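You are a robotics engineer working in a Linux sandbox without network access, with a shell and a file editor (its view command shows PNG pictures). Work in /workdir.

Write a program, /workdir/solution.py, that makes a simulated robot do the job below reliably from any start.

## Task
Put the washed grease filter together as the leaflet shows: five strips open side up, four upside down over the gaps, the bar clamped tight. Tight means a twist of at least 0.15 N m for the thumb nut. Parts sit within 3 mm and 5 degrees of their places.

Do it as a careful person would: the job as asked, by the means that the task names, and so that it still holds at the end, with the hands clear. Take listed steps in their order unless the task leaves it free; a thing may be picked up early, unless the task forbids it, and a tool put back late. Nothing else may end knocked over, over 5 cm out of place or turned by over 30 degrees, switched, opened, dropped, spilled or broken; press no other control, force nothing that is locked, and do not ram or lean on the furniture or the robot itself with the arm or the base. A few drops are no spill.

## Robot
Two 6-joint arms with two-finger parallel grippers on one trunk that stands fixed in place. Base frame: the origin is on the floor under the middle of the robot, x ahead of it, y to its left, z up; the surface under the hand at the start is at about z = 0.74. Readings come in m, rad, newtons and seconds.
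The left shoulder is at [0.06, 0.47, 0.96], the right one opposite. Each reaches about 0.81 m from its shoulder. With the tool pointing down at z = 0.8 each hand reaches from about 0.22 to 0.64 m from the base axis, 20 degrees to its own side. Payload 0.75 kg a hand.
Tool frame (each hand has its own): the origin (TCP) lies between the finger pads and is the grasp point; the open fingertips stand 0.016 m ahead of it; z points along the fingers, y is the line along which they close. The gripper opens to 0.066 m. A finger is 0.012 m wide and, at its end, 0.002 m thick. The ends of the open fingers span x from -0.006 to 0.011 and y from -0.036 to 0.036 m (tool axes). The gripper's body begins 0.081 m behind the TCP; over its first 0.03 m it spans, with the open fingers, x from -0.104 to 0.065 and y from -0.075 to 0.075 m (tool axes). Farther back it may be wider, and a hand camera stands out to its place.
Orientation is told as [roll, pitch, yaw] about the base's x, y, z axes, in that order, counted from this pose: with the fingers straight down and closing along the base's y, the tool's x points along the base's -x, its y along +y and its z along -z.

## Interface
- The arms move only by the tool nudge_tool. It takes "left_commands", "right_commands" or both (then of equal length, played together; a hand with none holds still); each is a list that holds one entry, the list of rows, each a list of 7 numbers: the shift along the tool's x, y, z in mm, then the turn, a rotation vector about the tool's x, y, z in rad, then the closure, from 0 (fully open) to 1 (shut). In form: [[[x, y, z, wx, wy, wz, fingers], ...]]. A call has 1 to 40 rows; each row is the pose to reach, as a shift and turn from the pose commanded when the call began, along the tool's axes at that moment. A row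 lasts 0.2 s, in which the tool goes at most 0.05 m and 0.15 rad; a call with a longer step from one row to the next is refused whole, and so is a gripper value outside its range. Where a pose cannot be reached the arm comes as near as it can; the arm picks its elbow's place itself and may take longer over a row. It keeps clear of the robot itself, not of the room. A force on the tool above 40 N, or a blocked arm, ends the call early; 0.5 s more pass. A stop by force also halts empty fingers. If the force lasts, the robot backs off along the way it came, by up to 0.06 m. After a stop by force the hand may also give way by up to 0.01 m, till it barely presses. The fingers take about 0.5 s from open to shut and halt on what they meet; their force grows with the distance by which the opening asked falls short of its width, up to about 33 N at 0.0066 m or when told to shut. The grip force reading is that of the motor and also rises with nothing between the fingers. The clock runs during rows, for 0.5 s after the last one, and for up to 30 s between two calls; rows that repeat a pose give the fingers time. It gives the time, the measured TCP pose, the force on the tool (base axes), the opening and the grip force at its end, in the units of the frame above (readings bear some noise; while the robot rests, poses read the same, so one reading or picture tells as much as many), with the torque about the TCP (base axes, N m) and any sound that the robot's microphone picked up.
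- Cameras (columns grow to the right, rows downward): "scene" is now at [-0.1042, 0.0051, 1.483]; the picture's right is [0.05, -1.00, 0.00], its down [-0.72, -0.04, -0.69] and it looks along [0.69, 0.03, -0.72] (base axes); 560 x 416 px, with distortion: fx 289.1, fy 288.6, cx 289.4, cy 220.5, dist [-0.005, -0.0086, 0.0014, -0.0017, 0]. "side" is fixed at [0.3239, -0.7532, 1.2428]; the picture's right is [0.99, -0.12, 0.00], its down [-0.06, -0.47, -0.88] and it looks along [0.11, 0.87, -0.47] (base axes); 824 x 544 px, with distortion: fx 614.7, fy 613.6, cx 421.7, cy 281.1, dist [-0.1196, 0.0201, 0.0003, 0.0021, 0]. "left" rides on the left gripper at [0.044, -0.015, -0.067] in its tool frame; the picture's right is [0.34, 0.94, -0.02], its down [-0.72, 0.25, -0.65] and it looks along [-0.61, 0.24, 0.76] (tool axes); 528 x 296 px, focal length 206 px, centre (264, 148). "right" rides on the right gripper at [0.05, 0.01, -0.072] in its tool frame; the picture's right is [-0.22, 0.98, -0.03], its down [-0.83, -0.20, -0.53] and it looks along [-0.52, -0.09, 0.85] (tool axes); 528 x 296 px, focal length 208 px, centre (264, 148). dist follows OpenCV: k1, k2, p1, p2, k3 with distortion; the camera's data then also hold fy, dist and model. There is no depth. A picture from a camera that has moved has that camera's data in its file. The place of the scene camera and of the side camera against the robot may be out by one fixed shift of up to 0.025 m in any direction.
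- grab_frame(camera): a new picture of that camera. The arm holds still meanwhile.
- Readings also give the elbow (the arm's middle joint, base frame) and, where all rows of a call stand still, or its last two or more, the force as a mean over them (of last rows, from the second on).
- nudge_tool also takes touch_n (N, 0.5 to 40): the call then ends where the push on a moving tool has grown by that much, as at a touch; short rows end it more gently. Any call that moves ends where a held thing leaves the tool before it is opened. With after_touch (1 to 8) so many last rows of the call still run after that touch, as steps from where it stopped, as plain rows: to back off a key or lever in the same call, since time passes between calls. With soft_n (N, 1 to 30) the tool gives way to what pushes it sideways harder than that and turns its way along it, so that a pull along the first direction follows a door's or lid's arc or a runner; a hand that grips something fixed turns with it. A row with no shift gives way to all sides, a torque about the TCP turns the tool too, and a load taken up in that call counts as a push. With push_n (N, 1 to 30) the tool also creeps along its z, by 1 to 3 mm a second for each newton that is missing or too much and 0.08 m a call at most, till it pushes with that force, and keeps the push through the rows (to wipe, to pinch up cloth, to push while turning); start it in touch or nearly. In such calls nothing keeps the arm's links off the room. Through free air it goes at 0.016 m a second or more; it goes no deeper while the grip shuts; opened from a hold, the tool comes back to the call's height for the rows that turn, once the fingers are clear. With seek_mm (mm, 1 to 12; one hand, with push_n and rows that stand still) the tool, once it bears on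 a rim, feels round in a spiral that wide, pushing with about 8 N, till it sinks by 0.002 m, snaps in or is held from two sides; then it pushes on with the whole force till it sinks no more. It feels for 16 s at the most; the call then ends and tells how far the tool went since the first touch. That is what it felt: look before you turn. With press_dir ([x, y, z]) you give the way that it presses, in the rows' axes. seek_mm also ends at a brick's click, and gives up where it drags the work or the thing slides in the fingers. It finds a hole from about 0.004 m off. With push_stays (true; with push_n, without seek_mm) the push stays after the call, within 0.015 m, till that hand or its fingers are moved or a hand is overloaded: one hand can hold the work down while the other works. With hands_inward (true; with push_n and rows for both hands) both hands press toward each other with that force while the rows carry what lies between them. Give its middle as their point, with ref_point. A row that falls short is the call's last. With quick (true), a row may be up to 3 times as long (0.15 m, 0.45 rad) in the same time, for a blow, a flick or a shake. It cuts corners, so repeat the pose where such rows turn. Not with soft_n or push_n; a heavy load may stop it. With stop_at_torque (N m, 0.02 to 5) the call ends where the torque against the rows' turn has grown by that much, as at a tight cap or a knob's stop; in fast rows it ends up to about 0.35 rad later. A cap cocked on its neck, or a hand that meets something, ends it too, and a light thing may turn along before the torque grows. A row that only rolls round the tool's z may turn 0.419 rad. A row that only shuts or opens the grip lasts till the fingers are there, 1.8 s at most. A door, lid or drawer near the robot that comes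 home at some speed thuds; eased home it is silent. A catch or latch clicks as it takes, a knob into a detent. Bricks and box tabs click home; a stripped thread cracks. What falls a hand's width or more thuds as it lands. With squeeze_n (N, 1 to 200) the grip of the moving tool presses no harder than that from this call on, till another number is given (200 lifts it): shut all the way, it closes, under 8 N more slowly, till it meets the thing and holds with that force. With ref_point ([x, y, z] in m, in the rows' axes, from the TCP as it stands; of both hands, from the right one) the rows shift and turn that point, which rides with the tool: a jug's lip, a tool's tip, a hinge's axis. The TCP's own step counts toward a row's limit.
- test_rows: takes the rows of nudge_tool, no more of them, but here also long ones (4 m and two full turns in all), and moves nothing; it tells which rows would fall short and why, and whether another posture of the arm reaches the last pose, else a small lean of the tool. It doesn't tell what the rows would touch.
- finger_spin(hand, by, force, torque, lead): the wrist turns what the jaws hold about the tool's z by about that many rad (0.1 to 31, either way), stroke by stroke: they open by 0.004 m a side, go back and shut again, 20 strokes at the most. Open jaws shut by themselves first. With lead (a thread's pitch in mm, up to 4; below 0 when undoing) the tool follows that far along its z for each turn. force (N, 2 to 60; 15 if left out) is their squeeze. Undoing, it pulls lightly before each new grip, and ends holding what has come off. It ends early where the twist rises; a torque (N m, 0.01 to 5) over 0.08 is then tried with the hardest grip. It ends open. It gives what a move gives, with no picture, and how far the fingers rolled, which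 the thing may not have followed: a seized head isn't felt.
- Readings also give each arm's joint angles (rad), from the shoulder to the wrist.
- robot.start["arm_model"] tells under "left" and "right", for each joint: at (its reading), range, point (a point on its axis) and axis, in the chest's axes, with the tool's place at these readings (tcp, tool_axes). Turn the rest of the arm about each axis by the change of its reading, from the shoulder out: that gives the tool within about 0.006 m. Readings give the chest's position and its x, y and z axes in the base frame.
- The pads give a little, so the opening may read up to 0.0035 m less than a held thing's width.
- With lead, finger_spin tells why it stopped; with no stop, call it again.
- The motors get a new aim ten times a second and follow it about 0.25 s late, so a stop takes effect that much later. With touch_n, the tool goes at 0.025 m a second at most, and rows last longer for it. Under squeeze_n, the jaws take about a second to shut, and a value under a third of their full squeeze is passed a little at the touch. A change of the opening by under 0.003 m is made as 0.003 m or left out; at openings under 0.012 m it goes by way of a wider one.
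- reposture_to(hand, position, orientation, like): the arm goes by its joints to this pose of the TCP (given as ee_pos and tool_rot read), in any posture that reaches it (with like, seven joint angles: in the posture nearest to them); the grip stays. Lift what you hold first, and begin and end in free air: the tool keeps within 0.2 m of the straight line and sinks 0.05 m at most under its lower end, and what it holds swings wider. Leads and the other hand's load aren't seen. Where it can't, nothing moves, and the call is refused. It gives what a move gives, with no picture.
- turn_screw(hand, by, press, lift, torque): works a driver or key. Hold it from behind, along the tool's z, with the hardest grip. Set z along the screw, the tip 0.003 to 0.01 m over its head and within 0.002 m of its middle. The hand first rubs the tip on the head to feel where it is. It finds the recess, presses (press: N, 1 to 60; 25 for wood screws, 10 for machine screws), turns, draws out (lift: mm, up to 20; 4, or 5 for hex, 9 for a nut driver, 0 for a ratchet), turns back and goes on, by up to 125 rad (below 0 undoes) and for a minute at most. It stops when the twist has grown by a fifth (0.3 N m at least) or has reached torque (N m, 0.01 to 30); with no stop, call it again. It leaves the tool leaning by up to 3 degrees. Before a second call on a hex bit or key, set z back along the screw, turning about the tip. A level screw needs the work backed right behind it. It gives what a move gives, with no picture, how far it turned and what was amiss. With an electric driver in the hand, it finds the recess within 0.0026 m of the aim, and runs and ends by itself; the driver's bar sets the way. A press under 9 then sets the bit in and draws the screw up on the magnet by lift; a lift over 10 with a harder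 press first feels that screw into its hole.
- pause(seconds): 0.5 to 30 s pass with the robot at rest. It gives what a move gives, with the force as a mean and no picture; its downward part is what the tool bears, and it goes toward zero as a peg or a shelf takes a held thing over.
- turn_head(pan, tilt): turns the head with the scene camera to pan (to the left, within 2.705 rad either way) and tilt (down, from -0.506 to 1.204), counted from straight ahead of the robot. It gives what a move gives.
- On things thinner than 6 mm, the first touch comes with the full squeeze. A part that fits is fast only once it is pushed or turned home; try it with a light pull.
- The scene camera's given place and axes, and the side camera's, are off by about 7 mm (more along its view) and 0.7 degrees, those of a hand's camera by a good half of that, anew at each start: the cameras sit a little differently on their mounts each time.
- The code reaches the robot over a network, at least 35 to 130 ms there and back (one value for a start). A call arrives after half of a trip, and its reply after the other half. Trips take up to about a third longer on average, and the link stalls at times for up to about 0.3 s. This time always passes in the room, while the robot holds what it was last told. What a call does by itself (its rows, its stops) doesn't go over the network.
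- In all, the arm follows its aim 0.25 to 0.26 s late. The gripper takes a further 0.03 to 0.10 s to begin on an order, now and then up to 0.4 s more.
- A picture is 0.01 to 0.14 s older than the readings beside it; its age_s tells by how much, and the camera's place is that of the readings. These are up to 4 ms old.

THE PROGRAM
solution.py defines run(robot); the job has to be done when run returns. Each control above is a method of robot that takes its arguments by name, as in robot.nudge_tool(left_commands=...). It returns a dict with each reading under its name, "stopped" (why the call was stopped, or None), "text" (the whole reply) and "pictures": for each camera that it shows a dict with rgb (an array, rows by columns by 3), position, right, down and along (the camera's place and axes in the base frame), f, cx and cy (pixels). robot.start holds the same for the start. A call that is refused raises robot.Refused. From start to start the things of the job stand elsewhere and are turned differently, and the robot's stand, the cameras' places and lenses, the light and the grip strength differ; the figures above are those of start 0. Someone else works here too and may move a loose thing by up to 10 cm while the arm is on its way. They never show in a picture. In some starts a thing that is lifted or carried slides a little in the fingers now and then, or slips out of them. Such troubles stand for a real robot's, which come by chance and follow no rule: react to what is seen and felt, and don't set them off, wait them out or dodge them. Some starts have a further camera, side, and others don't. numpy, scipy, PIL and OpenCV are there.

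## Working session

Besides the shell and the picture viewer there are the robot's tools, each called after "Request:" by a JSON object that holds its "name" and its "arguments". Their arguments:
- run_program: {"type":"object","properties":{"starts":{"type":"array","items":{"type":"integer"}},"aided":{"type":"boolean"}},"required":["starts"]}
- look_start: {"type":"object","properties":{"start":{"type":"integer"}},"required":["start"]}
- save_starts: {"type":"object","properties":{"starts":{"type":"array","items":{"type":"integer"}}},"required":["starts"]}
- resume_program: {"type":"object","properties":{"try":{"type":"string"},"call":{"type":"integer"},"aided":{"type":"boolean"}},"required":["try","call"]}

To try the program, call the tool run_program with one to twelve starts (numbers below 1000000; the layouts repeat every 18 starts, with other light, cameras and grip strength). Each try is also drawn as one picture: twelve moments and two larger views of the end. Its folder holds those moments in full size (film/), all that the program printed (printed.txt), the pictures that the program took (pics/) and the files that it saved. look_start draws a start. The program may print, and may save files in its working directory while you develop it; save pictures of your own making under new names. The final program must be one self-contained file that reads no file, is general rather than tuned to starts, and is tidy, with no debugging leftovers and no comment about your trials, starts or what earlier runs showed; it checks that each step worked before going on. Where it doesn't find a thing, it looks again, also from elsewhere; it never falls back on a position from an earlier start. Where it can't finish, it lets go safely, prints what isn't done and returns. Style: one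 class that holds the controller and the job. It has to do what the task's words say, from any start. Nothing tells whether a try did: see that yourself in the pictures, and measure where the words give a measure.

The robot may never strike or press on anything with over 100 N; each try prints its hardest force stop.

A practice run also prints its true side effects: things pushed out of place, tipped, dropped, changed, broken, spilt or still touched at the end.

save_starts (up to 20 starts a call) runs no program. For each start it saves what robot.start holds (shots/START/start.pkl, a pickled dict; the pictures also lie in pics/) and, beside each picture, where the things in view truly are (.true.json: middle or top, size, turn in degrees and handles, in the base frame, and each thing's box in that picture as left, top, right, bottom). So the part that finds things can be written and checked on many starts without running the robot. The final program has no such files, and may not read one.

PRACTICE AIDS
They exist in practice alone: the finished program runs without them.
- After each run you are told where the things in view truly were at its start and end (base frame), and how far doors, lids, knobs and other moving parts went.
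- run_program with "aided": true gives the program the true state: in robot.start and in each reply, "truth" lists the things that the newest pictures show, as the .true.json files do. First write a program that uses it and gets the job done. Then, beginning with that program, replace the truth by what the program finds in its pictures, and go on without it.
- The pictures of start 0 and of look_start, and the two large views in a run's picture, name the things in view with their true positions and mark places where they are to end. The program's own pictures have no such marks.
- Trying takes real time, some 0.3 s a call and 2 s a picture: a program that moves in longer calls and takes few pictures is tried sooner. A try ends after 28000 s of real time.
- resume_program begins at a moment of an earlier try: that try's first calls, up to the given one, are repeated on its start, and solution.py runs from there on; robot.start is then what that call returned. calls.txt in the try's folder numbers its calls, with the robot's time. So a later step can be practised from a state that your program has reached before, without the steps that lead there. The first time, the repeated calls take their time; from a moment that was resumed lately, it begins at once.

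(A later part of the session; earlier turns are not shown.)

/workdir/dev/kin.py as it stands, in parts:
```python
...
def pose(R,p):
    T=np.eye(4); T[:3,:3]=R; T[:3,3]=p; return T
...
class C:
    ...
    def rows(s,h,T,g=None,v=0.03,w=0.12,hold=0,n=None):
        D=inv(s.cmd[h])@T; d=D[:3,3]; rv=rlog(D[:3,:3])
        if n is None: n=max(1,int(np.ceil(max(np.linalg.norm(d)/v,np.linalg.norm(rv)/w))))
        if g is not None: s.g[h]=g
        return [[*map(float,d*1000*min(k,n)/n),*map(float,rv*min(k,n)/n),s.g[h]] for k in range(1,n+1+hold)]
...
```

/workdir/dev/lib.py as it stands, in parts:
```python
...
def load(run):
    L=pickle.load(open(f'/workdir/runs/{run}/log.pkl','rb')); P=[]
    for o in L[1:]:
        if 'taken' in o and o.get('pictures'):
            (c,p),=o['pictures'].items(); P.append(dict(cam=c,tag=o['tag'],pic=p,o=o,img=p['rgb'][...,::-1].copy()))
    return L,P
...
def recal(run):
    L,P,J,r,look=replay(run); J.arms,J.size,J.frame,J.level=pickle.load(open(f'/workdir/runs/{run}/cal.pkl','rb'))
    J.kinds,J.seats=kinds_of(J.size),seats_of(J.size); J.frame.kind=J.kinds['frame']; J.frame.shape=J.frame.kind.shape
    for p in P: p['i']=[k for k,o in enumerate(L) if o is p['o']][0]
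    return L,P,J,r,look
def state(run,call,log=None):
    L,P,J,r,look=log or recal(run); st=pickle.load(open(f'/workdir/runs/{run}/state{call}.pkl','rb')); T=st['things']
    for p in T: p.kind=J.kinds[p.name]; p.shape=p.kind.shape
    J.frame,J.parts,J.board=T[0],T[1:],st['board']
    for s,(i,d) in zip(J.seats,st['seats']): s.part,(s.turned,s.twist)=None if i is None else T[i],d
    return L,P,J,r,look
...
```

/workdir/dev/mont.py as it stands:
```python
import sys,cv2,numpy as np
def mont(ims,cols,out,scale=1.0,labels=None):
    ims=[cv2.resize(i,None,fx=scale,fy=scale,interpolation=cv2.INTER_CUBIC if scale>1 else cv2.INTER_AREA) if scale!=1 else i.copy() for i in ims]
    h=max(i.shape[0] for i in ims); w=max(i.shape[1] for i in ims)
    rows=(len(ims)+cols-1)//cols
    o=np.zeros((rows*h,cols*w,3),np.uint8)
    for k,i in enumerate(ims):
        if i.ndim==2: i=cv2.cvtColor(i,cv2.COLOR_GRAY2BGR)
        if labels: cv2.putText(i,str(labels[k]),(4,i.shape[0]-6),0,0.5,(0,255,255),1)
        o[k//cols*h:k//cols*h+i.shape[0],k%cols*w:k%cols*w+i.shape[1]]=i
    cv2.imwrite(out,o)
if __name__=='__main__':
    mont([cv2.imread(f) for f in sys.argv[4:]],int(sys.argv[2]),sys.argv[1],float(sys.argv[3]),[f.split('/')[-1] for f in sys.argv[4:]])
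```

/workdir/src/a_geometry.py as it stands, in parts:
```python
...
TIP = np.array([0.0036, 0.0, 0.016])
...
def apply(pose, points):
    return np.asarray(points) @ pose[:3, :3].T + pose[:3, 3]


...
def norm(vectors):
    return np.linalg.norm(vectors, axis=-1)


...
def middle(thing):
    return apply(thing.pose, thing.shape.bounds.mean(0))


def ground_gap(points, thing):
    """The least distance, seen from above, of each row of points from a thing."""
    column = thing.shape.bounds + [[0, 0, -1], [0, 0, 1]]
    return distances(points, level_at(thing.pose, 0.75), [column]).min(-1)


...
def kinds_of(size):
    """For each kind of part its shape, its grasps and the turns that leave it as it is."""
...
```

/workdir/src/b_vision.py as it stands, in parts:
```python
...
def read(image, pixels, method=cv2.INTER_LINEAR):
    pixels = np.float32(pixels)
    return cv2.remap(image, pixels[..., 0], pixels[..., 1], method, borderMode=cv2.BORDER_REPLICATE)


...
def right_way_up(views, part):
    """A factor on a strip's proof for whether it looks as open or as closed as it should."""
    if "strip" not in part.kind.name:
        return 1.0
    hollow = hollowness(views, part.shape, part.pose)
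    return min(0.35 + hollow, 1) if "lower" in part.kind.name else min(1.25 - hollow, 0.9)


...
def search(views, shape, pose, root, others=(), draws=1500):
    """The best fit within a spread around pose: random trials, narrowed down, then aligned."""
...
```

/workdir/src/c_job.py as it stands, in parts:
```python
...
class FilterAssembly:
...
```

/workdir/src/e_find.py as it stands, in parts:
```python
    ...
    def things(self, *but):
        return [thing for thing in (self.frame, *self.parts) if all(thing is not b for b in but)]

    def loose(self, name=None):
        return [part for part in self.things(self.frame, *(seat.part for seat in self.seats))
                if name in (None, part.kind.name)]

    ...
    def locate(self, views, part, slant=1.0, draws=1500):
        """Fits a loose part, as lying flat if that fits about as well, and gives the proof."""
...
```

View /workdir/v/a.png

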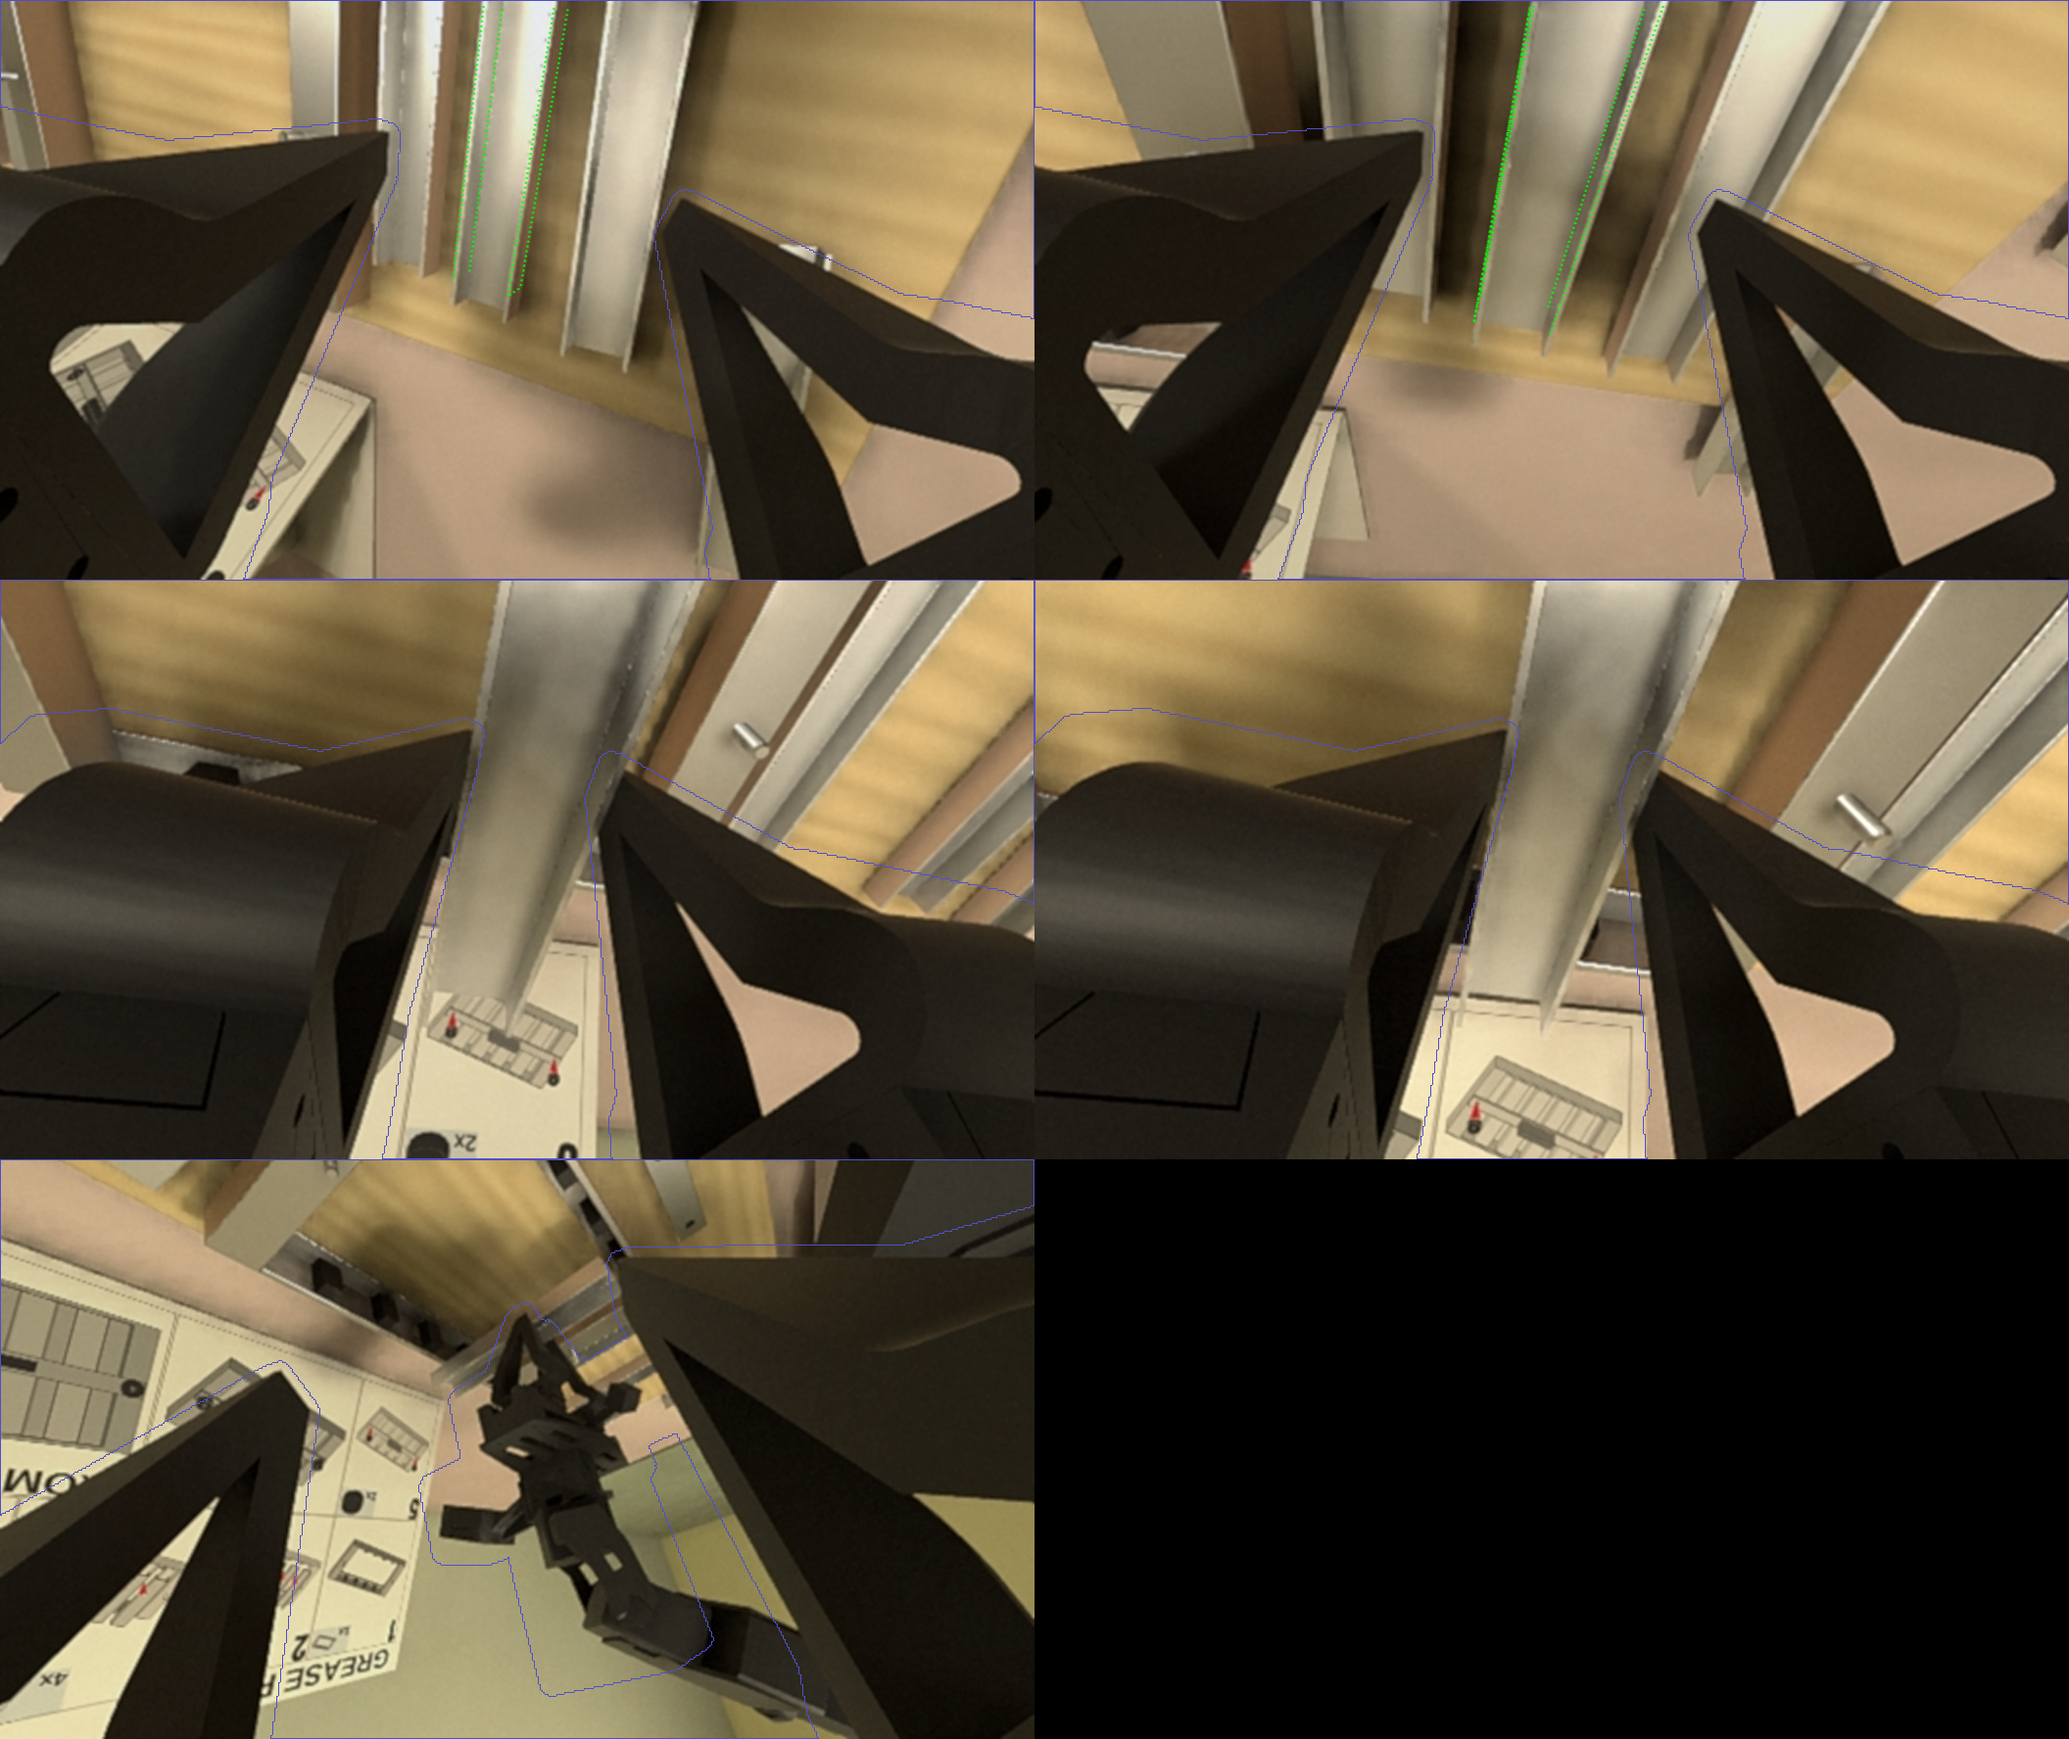

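```bash
cd /workdir && export OMP_NUM_THREADS=1 && cat > dev/t8.py <<'E'
from lib import *
import re
for k in (3,8,15,13):
    run=f'019_start{k}'
    L=pickle.load(open(f'/workdir/runs/{run}/log.pkl','rb'))
    txt=open(f'/workdir/runs/{run}/printed.txt').read()
    m=re.search(r'SCREW (\w+) call (\d+)',txt); h=m.group(1); c=int(m.group(2))
    print('==',k,h,c,re.search(r'size ([\d.]+)',txt).group(1)[:5])
    n=0; out=[]
    for i in range(c,len(L)):
        o=L[i]
        if o['call']=='grab_frame':
            f=[t for t in o['truth'] if t['name']=='filter frame']
            if f and o['kw']['camera']==h: out.append('| yaw %d'%f[0]['yaw'])
        elif 'stop_at_torque' in o['kw']:
            out.append('%.2f%s f%.0f g%.0f'%(o[h+'_wrist_torque'][2],'S' if o['stopped'] else '',o[h+'_contact_force'][2],o[h+'_grasp_force'])); n+=1
            if n>22: break
    print(' '.join(out))
E
cd dev && python3 t8.py
```

```text
== 3 right 840 0.884
| yaw -99 0.10 f4 g33 0.12 f-2 g33 | yaw -99 0.09 f4 g33 0.10 f-3 g33 | yaw -99 0.16 f4 g33 0.13 f-2 g33 | yaw -99 0.11 f3 g33 0.13 f-2 g33 0.15 f-4 g33 | yaw -99 0.10 f3 g33 0.12 f-2 g33 0.16 f-3 g33 | yaw -99 0.15 f3 g33 0.15 f-3 g33 | yaw -99 0.32 f2 g33 -0.10S f-0 g26 | yaw 116 | yaw 116 | yaw 116 | yaw 116 | yaw 116 | yaw 116 | yaw 116 | yaw 116 | yaw 116 | yaw 116 | yaw 116 | yaw 116 | yaw 116 | yaw 116 | yaw 116 | yaw 116 | yaw 116 | yaw 116 | yaw 116 | yaw 116 | yaw 116 | yaw 116 | yaw 116 | yaw 116 | yaw 116 | yaw 116 | yaw 116 | yaw 116 | yaw 116 | yaw 116 | yaw 116 | yaw 116 | yaw 116
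== 8 right 851 0.880
| yaw -82 0.21 f3 g21 0.12 f-3 g21 | yaw -82 0.09 f0 g21 0.15 f-0 g20 | yaw -82 0.11 f2 g22 0.13 f-1 g21 | yaw -82 0.09 f1 g21 0.12 f-2 g20 | yaw -82 0.14 f0 g21 0.11 f-1 g21 | yaw -82 0.11 f3 g21 0.15 f-4 g20 | yaw -82 0.14 f2 g21 0.10 f-1 g21 | yaw -82 0.14 f1 g21 -0.15S f0 g16 | yaw -80 0.11 f1 g21 0.10S f1 g16 | yaw -85 0.27 f2 g21 -0.10S f0 g16 | yaw -88 0.27 f-0 g21 -0.07S f0 g16 | yaw -93 0.23 f-0 g21
== 15 right 868 1.016
| yaw -93 0.14 f4 g33 0.14 f-1 g33 0.07 f0 g33 | yaw -93 0.07 f1 g33 0.09 f-3 g32 | yaw -93 0.10 f4 g33 0.03 f-1 g34 | yaw -93 0.08 f1 g33 0.11 f-2 g34 | yaw -93 0.11 f4 g33 0.12 f2 g33 | yaw -93 0.11 f3 g33 0.13 f-2 g33 0.11 f-2 g33 | yaw -93 0.13 f2 g33 0.08 f-1 g33 0.06 f-1 g33 | yaw -93 0.45 f0 g33 -0.06S f-0 g26 | yaw -96 -0.13S f0 g25 | yaw -98 | yaw -97 | yaw -97 | yaw -97 | yaw -97 | yaw -97 | yaw -97 | yaw -97 | yaw -97 | yaw -97 | yaw -97 | yaw -97 | yaw -97 | yaw -97 | yaw -97 -0.03S f-0 g26 | yaw -99 -0.07S f0 g26 | yaw -100 -0.04S f3 g26
== 13 right 605 0.957
| yaw -103 -0.11S f2 g25 | yaw -103 0.11 f4 g25 0.14 f-0 g25 0.08 f-1 g25 | yaw -103 0.12 f0 g25 0.10 f-2 g25 | yaw -103 0.09 f0 g25 0.11 f-2 g25 | yaw -103 0.07 f3 g26 0.14 f-1 g25 0.18 f-2 g25 | yaw -103 0.08 f2 g25 0.18 f-2 g25 | yaw -103 0.07 f2 g25 0.13 f0 g25 | yaw -104 0.09 f2 g25 0.26 f-2 g25 0.37 f-1 g25 | yaw -104 -0.05S f-0 g20 | yaw -106 0.39 f2 g25 0.12S f-2 g19 | yaw -104 -0.31S f1 g25 | yaw -105 -0.20S f0 g25
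```

```bash
cd /workdir && awk '/^SCREW/{p=1} p' runs/019_start8/printed.txt | grep -v -E "^ *$|   [lunb] 0" | cut -c1-150 | sed -n '26,75p'; python3 - <<'E'
import pickle
L=pickle.load(open('/workdir/runs/019_start8/log.pkl','rb'))
n=0
for i in range(851,1163):
    o=L[i]
    if o.get('stopped') and o['call']=='nudge_tool':
        print(i,o['stopped']); n+=1
        if n==2: print(o['text'])
E
```

```text
   frame 0.70 256 [ 0.4 -0.   1.6]
   settle 2 [-0.8 -0.6 -0.3]
   down [-0.6  0.4 -1.5]
   gap 21.6 of 23.1 21.1
   frame 0.71 258 [0.5 0.1 0.4]
   settle 1 [-0.6 -0.6 -2. ]
   down [-0.6 -0.3 -0.4]
   gap 22.4 of 23.1 20.8
   twists [ 0.   -0.03 -0.04  0.01  0.    0.04  0.   -0.1 ] idle 0.12
   frame 0.69 287 [12.  -4.1 28.5]
   settle 2 [-0.5  0.3  0.4]
   down [0.5 0.9 0.6]
   gap 22.3 of 23.1 20.7
   twists [ 0.   -0.08 -0.01 -0.06 -0.03 -0.04 -0.03  0.02] idle 0.12
   frame 0.68 274 [ -4.4   8.3 -82.5]
   settle 1 [ 0.9 -0.3 -1.5]
   down [ 0.5  0.  -0.8]
   gap 22.4 of 23.1 20.7
   twists [ 0.   -0.04  0.02 -0.03 -0.04  0.02 -0.05 -0.08] idle 0.12
   frame 0.71 260 [  3.8   5.3 -55.8]
   settle 2 [ 0.5 -0.8 -1.6]
   down [-0.   0.4 -1.6]
   gap 22.4 of 23.1 21.0
   twists [ 0.   -0.03 -0.09  0.01 -0.08  0.03  0.02  0.01] idle 0.12
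   frame 0.75 290 [ -3.    8.2 -81.4]
   settle 2 [-0.4 -1.3 -0.5]
   down [-0.7 -0.3 -1.1]
   gap 22.3 of 23.1 20.7
   twists [ 0.   -0.08 -0.08 -0.01  0.03 -0.05  0.03  0.01] idle 0.12
   frame 0.77 328 [ -8.    8.3 -87.2]
   settle 2 [ 0.3  0.5 -0.3]
   down [0.6 1.  0.3]
   gap 22.0 of 23.1 21.3
   twists [ 0.   -0.08  0.03 -0.02  0.05 -0.06  0.    0.02] idle 0.12
   frame 0.80 312 [ -5.4   7.4 -79.2]
   settle 3 [-0.2 -0.3  1.1]
   down [-1.   0.5  0.8]
   gap 22.4 of 23.1 21.2
   twists [ 0.    0.01 -0.05 -0.06 -0.06  0.02 -0.08 -0.07] idle 0.12
   frame 0.79 305 [ -6.4   6.3 -90.1]
   settle 2 [ 0.2 -0.5 -0.4]
   down [-0.  -0.6  0.7]
   gap 22.4 of 23.1 21.1
   twists [ 0.   -0.14  0.01  0.02  0.05  0.01  0.01 -0.08] idle 0.12
   frame 0.80 299 [  1.3   6.9 -83.2]
   settle 2 [-0.5  0.4 -0.4]
   down [-1.5  0.  -1.3]
   gap 22.1 of 23.1 20.9
   twists [ 0.   -0.08  0.02  0.03 -0.04 -0.04 -0.04  0.03] idle 0.12
   frame 0.77 322 [  3.2   8.  -98.7]
953 stopped in row 20 (right hand): the held thing left the tool; the commanded pose is now the measured one
975 stopped in row 5 (right hand): the held thing left the tool; the commanded pose is now the measured one
t: 1719.0
left_ee_pos: [0.4032, 0.1542, 0.9842]
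left_tool_rot: [-0.163, -0.557, -1.307]
left_contact_force: [-2.0, 0.6, -0.7]
left_wrist_torque: [-0.04, -0.05, 0.04]
left_finger_gap: 0.0659
left_grasp_force: 0.0
left_joint angles: [0.536, 0.201, 0.0, 1.676, 0.586, 1.045, -1.061]
left_elbow: [0.162, 0.4092, 1.242]
right_ee_pos: [0.4598, -0.1524, 0.8072]
right_tool_rot: [0.026, -0.005, 0.403]
right_contact_force: [-0.1, -0.3, 1.1]
right_wrist_torque: [-0.07, 0.03, 0.1]
right_finger_gap: 0.0
right_grasp_force: 16.5
right_joint angles: [0.661, 0.721, 0.0, 1.333, 0.028, 1.077, 0.244]
right_elbow: [0.2511, -0.3211, 1.1461]
right joints allow a turn about the tool's z of: [2.793, -3.316]
chest position: [-0.0, -0.0001, 0.9601]
chest axes: [[1.0, 0.0, 0.0], [0.0, 1.0, 0.0], [0.0, 0.0, 1.0]]
head pan, tilt: [0.099, 0.901]
stopped in row 5 (right hand): the held thing left the tool; the commanded pose is now the measured one
995 stopped in row 12 (right hand): the held thing left the tool; the commanded pose is now the measured one
1016 stopped in row 7 (right hand): the held thing left the tool; the commanded pose is now the measured one
1037 stopped in row 6 (right hand): the held thing left the tool; the commanded pose is now the measured one
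1058 stopped in row 7 (right hand): the held thing left the tool; the commanded pose is now the measured one
1080 stopped in row 7 (right hand): the held thing left the tool; the commanded pose is now the measured one
1101 stopped in row 12 (right hand): the held thing left the tool; the commanded pose is now the measured one
1122 stopped in row 14 (right hand): the held thing left the tool; the commanded pose is now the measured one
1144 stopped in row 7 (right hand): the held thing left the tool; the commanded pose is now the measured one
```

```bash
cd /workdir && export OMP_NUM_THREADS=1 && cat > dev/t8.py <<'E'
from lib import *
import re
for k in (2,4,10,13,15,3):
    run=f'019_start{k}'
    L=pickle.load(open(f'/workdir/runs/{run}/log.pkl','rb'))
    txt=open(f'/workdir/runs/{run}/printed.txt').read()
    print('==',k,re.search(r'size ([\d.]+)',txt).group(1)[:5])
    for i,o in enumerate(L):
        if i and 'stop_at_torque' in o['kw'] and o['stopped']:
            h='left' if 'left_commands' in o['kw'] else 'right'
            j=i+1; tw=[]
            while len(L[j]['kw'].get(h+'_commands',[[]])[0])==3: tw.append(L[j][h+'_wrist_torque'][2]); j+=1
            print(i,'prev %.2f g%.0f'%(L[i-1][h+'_wrist_torque'][2],L[i-1][h+'_grasp_force']),o['stopped'][11:75],'now %.2f gap %.1f'%(o[h+'_wrist_torque'][2],o[h+'_finger_gap']*1000),np.int32(np.array(tw)*100))
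E
cd dev && python3 t8.py
```

```text
== 2 0.991
1022 prev -0.09 g28 row 16 (left hand): the torque grew by the amount asked; the com now -0.08 gap 25.2 [11  9 12 10 13  7  9]
1140 prev 0.25 g28 row 5 (left hand): the torque grew by the amount asked; the comm now -0.19 gap 24.4 [17 43 45]
1420 prev 0.11 g28 row 15 (right hand): the torque grew by the amount asked; the co now -0.24 gap 24.9 [19 40 39]
== 4 0.959
872 prev 0.06 g25 row 11 (right hand): the torque grew by the amount asked; the co now -0.46 gap 23.7 [-1 33 39 49]
1113 prev 0.13 g24 row 8 (left hand): the torque grew by the amount asked; the comm now -0.40 gap 23.7 [22 36 42]
== 10 0.974
994 prev 0.11 g33 row 20 (right hand): the torque grew by the amount asked; the co now -0.29 gap 23.9 [23 30 43 43]
1128 prev 0.03 g33 row 7 (left hand): the torque grew by the amount asked; the comm now -0.16 gap 24.4 [ 5 12 11 15 10 10 15]
1160 prev 0.07 g33 row 16 (left hand): the torque grew by the amount asked; the com now -0.35 gap 23.9 [26 34 41 39]
== 13 0.957
615 prev -0.07 g25 row 18 (right hand): the torque grew by the amount asked; the co now -0.11 gap 24.2 [13 15 12 16 15  9  9]
729 prev 0.04 g25 row 20 (right hand): the held thing left the tool; the commanded now -0.05 gap 0.0 [ 5 12  8  5  3  7  8]
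750 prev 0.39 g25 row 20 (right hand): the held thing left the tool; the commanded now 0.12 gap 0.0 [ 7 14  9  7  8 12  9]
770 prev -0.03 g25 row 4 (right hand): the torque grew by the amount asked; the com now -0.31 gap 24.2 [19 37 38 38 40 30 28 36 33 26 24 26 28 28 23 25 25 18 18]
801 prev 0.11 g26 row 12 (right hand): the torque grew by the amount asked; the co now -0.20 gap 23.8 [22 41 51]
905 prev -0.08 g25 row 15 (left hand): the torque grew by the amount asked; the com now -0.11 gap 23.4 [ 7 11 13 16  8  7 10]
1002 prev -0.04 g25 row 4 (left hand): the torque grew by the amount asked; the comm now -0.14 gap 23.8 [10 12 12 11 12 13 12]
1021 prev 0.11 g25 row 17 (left hand): the torque grew by the amount asked; the com now -0.11 gap 24.2 [ 8 14 10 10 10 11 13]
1040 prev 0.11 g25 row 12 (left hand): the torque grew by the amount asked; the com now -0.13 gap 24.2 [12  8  9 10 18 15 12]
1073 prev 0.03 g25 row 4 (left hand): the torque grew by the amount asked; the comm now -0.37 gap 23.4 [22 37 44 48]
== 15 1.016
983 prev 0.45 g33 row 13 (right hand): the held thing left the tool; the commanded now -0.06 gap 0.0 [ 8  4  7 13  1  5  7]
1002 prev 0.09 g33 row 15 (right hand): the held thing left the tool; the commanded now -0.13 gap 0.0 [ 7  2 13 10 14 11  4]
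1094 prev -0.15 g33 row 16 (right hand): the held thing left the tool; the commanded now -0.03 gap 0.0 [ 4  6  6  6  6 11 10]
1112 prev -0.05 g33 row 16 (right hand): the held thing left the tool; the commanded now -0.07 gap 0.0 [ 9  5  6  4 10  8  2]
1131 prev 0.00 g33 row 20 (right hand): the held thing left the tool; the commanded now -0.04 gap 0.0 [12  9  6  3 11 10  4]
1224 prev 0.18 g33 row 18 (right hand): the held thing left the tool; the commanded now -0.07 gap 0.0 [8 9 5 5 5 8 4]
1244 prev -0.07 g33 row 16 (right hand): the held thing left the tool; the commanded now -0.05 gap 0.0 [ 9  4 12  9  5  9  8]
1264 prev 0.14 g33 row 16 (right hand): the held thing left the tool; the commanded now -0.07 gap 0.0 [ 4 14  5  6  6 11  6]
== 3 0.884
934 prev 0.32 g33 row 20 (right hand): the held thing left the tool; the commanded now -0.10 gap 0.0 [ 8  7  9 11  5 -4 10]
```

```bash
cd /workdir && for k in 8 2; do awk '/^MOVE upper.*seat/{p=1} /^MOVE (bar|nut)/{p=0} p' runs/019_start$k/printed.txt | grep -E "MOVE|hold|   in|settle|UNSEAT|frame" | cut -c1-110 | head -64; echo; done
```

```text
MOVE upper strip right cost 0.0 lean 0.00 [0. 0. 3.] seat -66 call 505
   settle 2 [-0.9  0.1  0.2]
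   hold 0.86 [  0.8  -0.4   0.4  -6.6 -16.4 -10.7] err [-1.6 -1.2 -0.2] tilt 1/180
   frame 0.55 346 [-0.4  0.6 -0.2]
   settle 2 [ 0.2 -0.7  0.1  0.2 -0.5  0.2]
   in [0.8 0.8 1.5] [-8.0, -7.1, 1.3]
   in [-0.5  2.3  1.9] [-9.1, -8.2, 2.3]
   frame 0.57 597 [ 0.3  0.6 -3.1]
   UNSEATED 0.82 [-0.6 -2.6 -0.2  6.6  0.3  0.4] TRUE [ 3.2 -1.  18. ]
MOVE upper strip right cost 0.0 lean 0.00 [0. 0. 3.] seat -66 call 531
   settle 1 [ 0.5 -0.5  0.4]
   hold 0.84 [  2.6  -0.6   0.5 -25.9 -10.7 -15.5] err [ 1.8  0.3 -1.6] tilt 2/177
   frame 0.55 309 [ 0.4 -0.3 -0.5]
   settle 2 [-0.3 -0.4 -1.1 -0.3 -0.4 -1. ]
   in [2.6 0.2 1.3] [-7.4, -8.9, 2.4]
   in [-0.4  0.9  1.2] [-9.3, -7.9, 0.9]
   frame 0.57 582 [ 0.4  0.9 -4.9]
MOVE upper strip right cost 0.2 lean -0.16 [0. 0. 3.] seat -22 call 555
   settle 2 [ 1.  -0.4 -0.1]
   hold 0.83 [  0.1  -0.5   0.6 -14.1 -14.2  -3.3] err [-0.  -0.7 -0.8] tilt 1/180
   frame 0.58 433 [-0.   0.1 -1.8]
   settle 2 [-0.1  0.5 -1.4 -0.1  0.5 -1.1]
   in [ 2.1 -0.4  1.5] [-7.1, -8.9, 2.8]
   in [-0.7  1.4  1.2] [-8.8, -9.9, 2.7]
   frame 0.60 604 [0.1 0.1 1.5]
   UNSEATED 0.86 [-0.6 -2.4 -0.   5.8  0.8 -8.9] TRUE [ 2.8 -0.4 18. ]
MOVE upper strip right cost 0.2 lean -0.16 [ 0. -0.  3.] seat -22 call 581
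   settle 1 [ 0.8 -0.6 -0.6]
   hold 0.85 [  3.8  -0.1  -0.6 -35.2  -7.4  -8.1] err [-0.2 -0.5 -0.5] tilt 2/178
   frame 0.58 442 [-0.1  0.2 -1.2]
   settle 5 [ 0.3  0.1 -0.   0.3  0.1  0.3]
   in [2.2 0.5 1. ] [-7.2, -9.5, 1.4]
   in [-0.5  1.8  1.4] [-7.2, -7.5, 2.7]
   frame 0.60 606 [ 0.2 -0.3  1.8]
   UNSEATED 0.91 [-0.3 -2.5  0.1  5.1  0.8 -6.8] TRUE [ 2.8 -0.3 18. ]
MOVE upper strip right cost 0.2 lean -0.16 [ 0. -0.  3.] seat -22 call 608
   settle 3 [ 1.3 -0.9 -1.3]
   hold 0.83 [ -0.   -0.5   0.5 -36.3  -2.9  -7.2] err [ 0.4 -0.2 -1.6] tilt 2/178
   frame 0.58 439 [-0.2  0.2 -2.4]
   settle 4 [-0.8  0.5 -1.9 -0.7 -0.5 -1.4]
   in [2.  0.3 1.8] [-5.7, -8.9, 0.7]
   in [-1.2  1.2  1.1] [-8.2, -9.2, 2.8]
   frame 0.58 596 [0.3 0.3 0.2]
   UNSEATED 0.91 [-0.2 -2.8  0.1  6.1  0.7 -2.4] TRUE [ 2.9  0.6 18. ]
MOVE upper strip right cost 0.2 lean -0.16 [ 0. -0.  3.] seat -22 call 636
   settle 1 [-0.1 -0.4 -0.2]
   hold 0.83 [  1.   -0.2   0.7 -33.6  -5.8  -9.7] err [-0.1  0.4 -1.5] tilt 2/177
   frame 0.57 426 [ 0.4  0.3 -1.8]
   settle 2 [-0.4 -0.1 -1.3 -0.4 -0.  -1.6]
   in [ 2.  -0.6  1. ] [-5.2, -9.0, 0.9]
   in [-1.2  1.   0.9] [-7.9, -9.6, 1.7]
   frame 0.59 606 [ 0.1 -0.1  0.3]
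MOVE upper strip right cost 0.8 lean -0.32 [0. 0. 3.] seat 22 call 660
   settle 1 [0.  0.1 1. ]
   hold 0.82 [ -0.1  -0.4  -0.3 -25.7 -25.    0.8] err [-0.4  0.1 -0.7] tilt 2/180
   frame 0.62 429 [-0.3  0.1  1.3]
   settle 3 [ 0.6 -0.6 -0.3  0.6 -0.5 -0. ]
   in [2.1 0.6 3.1] [-6.6, -11.0, 2.5]
   in [-1.2  1.5  2.1] [-6.7, -8.6, 2.8]
   frame 0.62 543 [ 0.2  0.2 -0.8]
   UNSEATED 0.90 [ -0.1  -2.1  -0.    4.8   0.6 -11.7] TRUE [ 1.3  0.9 18. ]
MOVE upper strip left cost 0.0 lean 0.00 [0. 0. 3.] seat 22 call 686
   settle 2 [ 0.4  0.4 -0.5]
   hold 0.89 [-3.1  0.2  1.7  4.4 11.1 -4.3] err [-1.7  0.7  0.4] tilt 1/177

MOVE upper strip right cost 1.6 lean 0.32 [-30.   0.   5.] seat -74 call 398
   settle 3 [ 0.8 -0.6 -0.4]
   hold 0.80 [ 0.3 -0.3 -1.4 17.4 27.9 -3.9] err [-2.6  1.3 -1. ] tilt 1/178
   frame 0.56 275 [ 0.2 -0.   2.2]
   settle 2 [ 0.1 -0.2  0.3  0.2 -0.4 -0.3]
   in [-1.1  1.6 -0.2] [-6.0, -10.0, 0.9]
   in [-2.   2.   1.2] [-7.8, -13.1, 2.4]
   frame 0.58 563 [-0.5 -0.1  0.8]
MOVE upper strip right cost 11.9 lean 0.00 [45.  0.  9.] [ 0.32 -0.19] call 426
   settle 4 [ 0.7 -0.6  1.7]
   hold 0.83 [   1.7   -0.4    0.  -184.6  -49.6   -5.8] err [-0.8 -0.5 -3.3] tilt 11/169
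MOVE frame left cost 0.2 lean 0.00 [130. -30.  22.] [ 0.48 -0.01] call 449
   frame 0.57 367 [ 0.2  1.  -0.8]
   settle 3 [-0.1 -0.7  0.1]
   frame 0.53 668 [-2.1  0.8 -1.4]
MOVE upper strip right cost 0.5 lean 0.16 [-15.  -0.   5.] seat -25 call 467
   settle 1 [ 0.6 -0.2  2. ]
   hold 0.79 [-1.7 -0.2  0.   2.4 31.1 -9.6] err [-2.1  0.   0. ] tilt 1/179
   frame 0.57 330 [ 0.  -1.2 -5.3]
   settle 2 [ 0.2 -0.2  0.8  0.2 -0.3  0.9]
   in [-1.2  0.7  1.3] [-8.8, -10.8, 0.9]
   in [-2.5  1.2  2.7] [-10.3, -11.8, 3.1]
   frame 0.56 541 [-0.1  0.8  1.6]
MOVE upper strip right cost 2.0 lean -0.48 [15.  0.  5.] seat 25 call 492
   settle 2 [ 0.2 -0.6  0.3]
   hold 0.75 [-2.   0.1 -1.4 -4.2 30.7 -1.5] err [-0.1  0.4  1.9] tilt 2/180
   frame 0.61 406 [0.3 0.1 2.9]
   settle 3 [-0.3  0.3 -1.5 -0.3 -0.2 -1.3]
   in [ 3.  -0.2  3. ] [-6.2, -11.5, 2.2]
   in [0.9 3.2 4.6] [-6.9, -10.0, 4.5]
   frame 0.60 599 [-0.7  0.2 -0. ]
   UNSEATED 0.88 [-0.4 -3.  -0.6  5.2  1.6  3.8] TRUE [ 2.3 -0.3 20. ]
MOVE upper strip left cost 0.7 lean -0.32 [ 0. -0.  5.] seat 74 call 520
   settle 2 [-0.3  0.7  0.4]
   hold 0.74 [ 1.  -0.5 -1.2 -0.8  5.2  4.6] err [-0.4  0.7 -0.2] tilt 1/179
   frame 0.57 409 [ 1.2 -0.2  0.1]
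   settle 2 [-0.1 -0.4  0.3 -0.2  0.   0.4]
   in [-2.  -0.3 -0.9] [0.6, -1.9, 1.1]
   in [1.1 0.2 2.6] [7.4, -8.7, -0.9]
   frame 0.62 568 [-0.3 -0.5  1.8]
MOVE upper strip right cost 2.6 lean -0.32 [-45.   0.   5.] seat 25 call 547
   settle 3 [-0.7 -0.2 -1. ]
   hold 0.81 [-0.4  0.2  0.1  2.1 -0.1 -5.4] err [-2.1  1.1  0.1] tilt 1/180
   frame 0.61 506 [0.5 0.6 0.3]
   settle 5 [-0.7 -2.  -2.1 -0.6 -2.7 -3. ]
   in [1.5 0.6 2.1] [-6.4, -10.8, 1.7]
   in [-0.1  2.1  3.4] [-7.3, -10.2, 2.4]
   frame 0.64 566 [-1.1 -0.3 -2.8]
   UNSEATED 0.86 [-0.3 -2.5 -0.5  5.3  2.   9.6] TRUE [ 2.2 -1.2 20. ]
MOVE upper strip left cost 0.8 lean 0.32 [0. 0. 5.] seat 25 call 578
   settle 5 [ 0.6  1.9 -5. ]
   hold 0.83 [  0.5  -0.6  -1.  -17.3 -16.7  -0.3] err [-2.2  1.  -0.8] tilt 2/176
   frame 0.62 522 [ 0.8 -1.2  0.3]
   settle 2 [ 0.2 -0.3  1.4  0.2 -0.1  1. ]
   in [ 0.1 -1.3  0.1] [-8.5, 11.4, 0.8]
   in [-1.3 -2.2  1.6] [-9.3, 9.7, 2.1]
   frame 0.65 516 [-0.5  1.3  1.6]
   UNSEATED 0.78 [-0.8  2.6 -0.6 -3.6  3.9  0.6] TRUE [-2.9 -1.9 20. ]
   UNSEATED 0.79 [-0.7 -2.1 -0.2 -0.3  0.3 -3.8] TRUE [ 1.8 -1.5 20. ]
MOVE upper strip left cost 0.0 lean 0.00 [0. 0. 5.] seat 74 call 608
   settle 4 [-0.5 -0.6 -1.4]
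   hold 0.81 [ -1.6   0.8   1.9 -39.2  -1.2   5.5] err [-2.4 -0.  -1.2] tilt 2/175
   frame 0.67 375 [ 0.1 -0.1  0.7]
   settle 4 [-0.   0.6  0.1 -0.   0.6  0.7]
```

```bash
cd /workdir && cp -r src /tmp/src_bak2 && export OMP_NUM_THREADS=1 && cat > dev/t11.py <<'E'
"""collect inspect cases (two views, prior pose, truth) from runs into a pickle"""
from lib import *
import re
cases=[]
for run in sorted(os.path.basename(d) for d in glob.glob('/workdir/runs/%s_start*'%sys.argv[1])):
    log=recal(run); txt=open(f'/workdir/runs/{run}/printed.txt').read()
    for m in re.finditer(r'MOVE (lower strip|upper strip|bar|nut) (\w+) .* call (\d+)',txt):
        name,h,c=m.group(1),m.group(2),int(m.group(3))
        L,P,J,r,look=state(run,c-1,log)
        ps=[p for p in P if p['i']>=c][:2]
        if len(ps)<2 or ps[1]['i']-ps[0]['i']>4 or any(p['cam']!=h for p in ps): continue
        vs=[look(p) for p in ps]
        part=min(J.loose(name),key=lambda p:ground_gap(apply(vs[1].tool,TIP)[None],p))
        tr=ps[0]['o']['truth']+ps[1]['o']['truth']
        f=[t for p in P if p['i']<=ps[1]['i'] for t in p['o']['truth'] if t['name']=='filter frame'][-1]
        slim=lambda p:Record(pose=p.pose,name=p.kind.name)
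        for v in vs: v.lab=np.float16(v.lab)
        cases.append(Record(run=run,call=c,views=vs,part=slim(part),others=[slim(p) for p in J.things(part)],truth=tr,f=f,size=J.size,level=J.level,board=J.board))
    print(run,len(cases))
pickle.dump(cases,open('/tmp/insp%s.pkl'%sys.argv[1],'wb'))
E
cat > dev/t12.py <<'E'
from lib import *
K={}; rows=[]
def setup(c):
    if c.size not in K: K[c.size]=kinds_of(c.size)
    J=FilterAssembly.__new__(FilterAssembly); J.kinds=K[c.size]; J.size,J.level,J.board=c.size,c.level,c.board
    for p in [c.part]+c.others: p.kind=J.kinds[p.name]; p.shape=p.kind.shape
    J.frame,J.parts=c.others[0],c.others[1:]+[c.part]; J.seats=[]
    for v in c.views: v.lab=np.float32(v.lab)
    return J
def err(J,c,p):
    cen=middle(p); N={'bar':'clamp bar','nut':'thumb nut'}.get(p.name,'baffle strip')
    t=min([t for t in c.truth if t['name']==N] or [dict(centre=[0,0,0],tilt=0)],key=lambda t:norm(cen-t['centre']))
    e=cen-J.frame.pose[:3,3]-(t['centre']-np.r_[c.f['centre'][:2],c.f['foot_top_z'][0]])
    return e@p.pose[:3,:3]*1000,np.degrees(np.arccos(min(1,p.pose[2,2])))-min(t['tilt'],180-t['tilt'])
if __name__=='__main__':
  for c in pickle.load(open('/tmp/insp%s.pkl'%sys.argv[1],'rb')):
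    J=setup(c); p=c.part; e0,_=err(J,c,p)
    pr=J.locate(c.views,p)*right_way_up(c.views,p); e,dt=err(J,c,p); rows.append((p.name,*e,dt,pr))
    if abs(e[0])>3 or abs(e[1])>2.5 or abs(dt)>4 or pr<0.6: print(c.run,c.call,p.name,e0.round(1),'->',e.round(1),'tilt %.0f proof %.2f'%(dt,pr))
    c.views=None
  for n in('lower strip','upper strip','bar','nut'):
    R=np.array([r[1:] for r in rows if r[0]==n]); print(n,len(R),'median abs',np.median(np.abs(R),0),'80%',np.percentile(np.abs(R),80,axis=0))
E
cd dev && python3 t11.py 019 && time python3 t12.py 019
```

```text
019_start10 21
019_start13 36
019_start15 53
019_start2 74
019_start3 89
019_start4 104
019_start5 111
019_start7 123
019_start8 141
019_start10 123 lower strip [ 1.5 -0.2 -1. ] -> [-8.4 -0.6 -1. ] tilt 0 proof 0.72
019_start10 129 lower strip [-8.5 -0.6 -1. ] -> [-12.8  -0.8  -1. ] tilt 0 proof 0.81
019_start10 270 lower strip [ 1.2 -0.4 -1. ] -> [-6.7 -0.2 -1. ] tilt 0 proof 0.74
019_start10 276 lower strip [-7.1 -0.2 -1. ] -> [-11.   -0.2  -1. ] tilt 0 proof 0.80
019_start10 436 lower strip [ 1.5  0.3 -1. ] -> [ 5.   0.4 -1. ] tilt 0 proof 0.68
019_start10 466 lower strip [ 0.2 -0.4 -1. ] -> [-1.9 -0.8  2.9] tilt 7 proof 0.63
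019_start13 114 lower strip [ 0.2  0.  -0.2] -> [-0.1  1.3  2.5] tilt 13 proof 0.62
019_start13 324 lower strip [ 0.4  1.1 -0.1] -> [ 7.   1.2 -0.1] tilt 0 proof 0.76
019_start13 330 lower strip [ 7.   1.2 -0.1] -> [ 9.7  1.  -0.1] tilt 0 proof 0.73
019_start15 176 lower strip [ 2.2 -0.4 -0.7] -> [-0.2  1.4  6.5] tilt 8 proof 0.64
019_start15 181 lower strip [-0.2  1.4  6.5] -> [-0.5  1.   1.4] tilt 16 proof 0.73
019_start15 316 lower strip [-1.8 -0.9 -0.7] -> [-1.  -2.1  4.3] tilt 7 proof 0.52
019_start15 321 lower strip [-1.9  4.3 -0.7] -> [ 1.9  4.2 -0.7] tilt 0 proof 0.69
019_start15 350 lower strip [-7.  -1.9  4.3] -> [-8.1 -2.7  5.4] tilt 11 proof 0.60
019_start15 410 lower strip [ 2.6  3.6 -3.7] -> [ 2.8  4.5 -3.7] tilt -0 proof 0.81
019_start15 549 lower strip [ 2.6  4.2 -3.2] -> [ 3.   4.6 -3.8] tilt 0 proof 0.81
019_start15 603 upper strip [-1.1 -1.4 -0.7] -> [-1.6 -2.6 -0.7] tilt 0 proof 0.82
019_start15 806 bar [-1.4  1.8 -0.6] -> [-2.   2.5  1.4] tilt 1 proof 0.81
019_start2 122 lower strip [-0.9 -0.1 -0.9] -> [-3.2 -0.1 -0.9] tilt 0 proof 0.85
019_start2 206 lower strip [-1.6  2.7 -0.9] -> [-7.3  1.5 -0.9] tilt 0 proof 0.84
019_start2 333 lower strip [-3.   2.2 -0.9] -> [-11.4   1.4  -0.9] tilt 0 proof 0.82
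019_start2 338 lower strip [-11.4   1.4  -0.9] -> [-5.4  1.6 -0.8] tilt 0 proof 0.78
019_start2 367 lower strip [-3.9  2.1 -0.9] -> [-4.3  2.5 -0.9] tilt 0 proof 0.82
019_start2 608 upper strip [ 0.8 -0.2 -0.5] -> [ 0.9 -1.   1. ] tilt 5 proof 0.84
019_start2 640 upper strip [ 1.7 -0.1 -0.9] -> [ 1.3 -1.5  1.6] tilt 5 proof 0.83
019_start2 672 upper strip [ 0.3  0.2 -1. ] -> [-1.4 -1.3  1.7] tilt 5 proof 0.84
019_start2 713 upper strip [ 0.2  0.2 -1. ] -> [ 0.1 -1.1  1.5] tilt 5 proof 0.82
019_start3 410 upper strip [-1.4  0.6 -0.7] -> [-0.8  2.1  2.1] tilt 4 proof 0.82
019_start3 524 bar [ 1.3  2.5 -1.4] -> [-0.1  0.6  0.3] tilt 1 proof 0.43
019_start4 151 lower strip [ 2.2 -0.2  4.8] -> [ 3.  -0.2 -0.1] tilt 0 proof 0.84
019_start4 179 lower strip [ 3.3  0.2 -0.1] -> [ 3.7 -1.  -0.2] tilt 0 proof 0.83
019_start4 206 lower strip [ 4.9 -1.1 -0.2] -> [ 5.  -1.3 -0.1] tilt 0 proof 0.80
019_start4 333 lower strip [ 3.9  0.7 -0.1] -> [ 3.7 -0.1 -0.1] tilt 0 proof 0.77
019_start4 393 lower strip [ 1.6 -3.9 -0.1] -> [ 1.5 -3.6 -0.1] tilt 0 proof 0.69
019_start4 490 lower strip [ 0.8 -4.2 -0.1] -> [ 0.7 -4.5 -0.2] tilt 0 proof 0.70
019_start4 563 upper strip [-2.8 -0.4 -0.1] -> [-3.1 -0.2 -0.2] tilt 0 proof 0.80
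019_start4 673 upper strip [-1.3  1.1 -0.1] -> [-1.2  0.   2.1] tilt 4 proof 0.81
019_start4 885 nut [ 5.9 -0.1  0.5] -> [ 6.2 -0.2  0.5] tilt 0 proof 0.64
019_start4 962 nut [6.2 0.2 0.5] -> [6.1 0.5 0.5] tilt 0 proof 0.69
019_start5 114 lower strip [-1.9 -1.6 -0.4] -> [ 3.9 -0.4 -0.5] tilt 0 proof 0.66
019_start5 141 lower strip [-2.4 -1.3 -0.4] -> [ -0.1   3.5 -12.1] tilt 0 proof 0.77
019_start5 146 lower strip [-3.9 -1.1 -0.4] -> [-3.8 -0.8 -0.4] tilt 0 proof 0.86
019_start5 207 lower strip [ 3.   0.5 -0.4] -> [ 3.8  0.2 -0.5] tilt 0 proof 0.85
019_start5 252 lower strip [ 4.4  0.1 -0.4] -> [ 3.6  0.3 -0.4] tilt 0 proof 0.89
019_start7 145 lower strip [ 0.5 -0.7 -0.4] -> [-3.3 -1.4 -0.4] tilt 0 proof 0.81
019_start7 171 lower strip [ 0.5 -0.5 -0.4] -> [-2.8 -1.6  4.7] tilt 8 proof 0.58
019_start7 176 lower strip [-2.8 -1.6  4.7] -> [-6.3 -0.8  1.7] tilt 7 proof 0.60
019_start7 247 lower strip [ 1.2 -0.5 -0.5] -> [ 0.  -2.   5.6] tilt 8 proof 0.61
019_start7 252 lower strip [ 0.2 -2.   5.7] -> [-5.  -1.   1.7] tilt 8 proof 0.58
019_start7 256 lower strip [-5.  -0.9  1.7] -> [-6.2 -1.4  3.2] tilt 14 proof 0.60
019_start7 332 lower strip [ 0.8  0.8 12.8] -> [ 2.1  0.9 -0.5] tilt 0 proof 0.41
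019_start7 411 lower strip [-0.   1.1 13.6] -> [0.  2.7 1.8] tilt 3 proof 0.40
019_start7 488 lower strip [ 1.  -0.5 -0.5] -> [-8.1 -0.9 -0.5] tilt 0 proof 0.80
019_start7 493 lower strip [-8.2 -0.9 -0.5] -> [-8.  -1.8  5.5] tilt 7 proof 0.63
019_start7 497 lower strip [-7.7 -1.8  5.7] -> [-9.6 -0.9  2.3] tilt 9 proof 0.61
019_start8 123 lower strip [-0.2  0.3  0.2] -> [-6.   1.   0.2] tilt 0 proof 0.75
019_start8 233 lower strip [0.3 0.5 0.2] -> [4.1 0.2 0.2] tilt 0 proof 0.53
019_start8 343 lower strip [ 0.7 -0.1  0.2] -> [4.4 0.2 0.2] tilt 0 proof 0.82
019_start8 531 upper strip [ 0.4  0.5 -0.7] -> [-3.8  0.8 -1. ] tilt 5 proof 0.81
019_start8 581 upper strip [-0.2  0.3 -0.5] -> [-4.4  0.7 -1.3] tilt 4 proof 0.83
019_start8 608 upper strip [ 0.1  0.2 -0.4] -> [-0.4  0.5 -1.5] tilt 4 proof 0.82
019_start8 636 upper strip [ 0.2 -0.  -0.4] -> [-0.3  0.4 -1. ] tilt 5 proof 0.83
019_start8 686 upper strip [-1.  -0.8 -0.5] -> [-1.7 -2.4  0.7] tilt 4 proof 0.79
lower strip 67 median abs [2.83 0.84 0.75 0.01 0.78] 80% [6.14 1.76 1.8  2.94 0.83]
upper strip 50 median abs [1.26 0.64 0.83 0.01 0.82] 80% [2.15 1.24 1.2  4.1  0.84]
bar 9 median abs [0.85 0.62 1.2  0.03 0.81] 80% [1.23 0.94 1.41 0.62 0.83]
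nut 15 median abs [0.96 0.48 0.47 0.   0.75] 80% [2.23 1.   0.63 0.   0.78]
real	0m20.931s
user	0m19.486s
sys	0m0.899s
```

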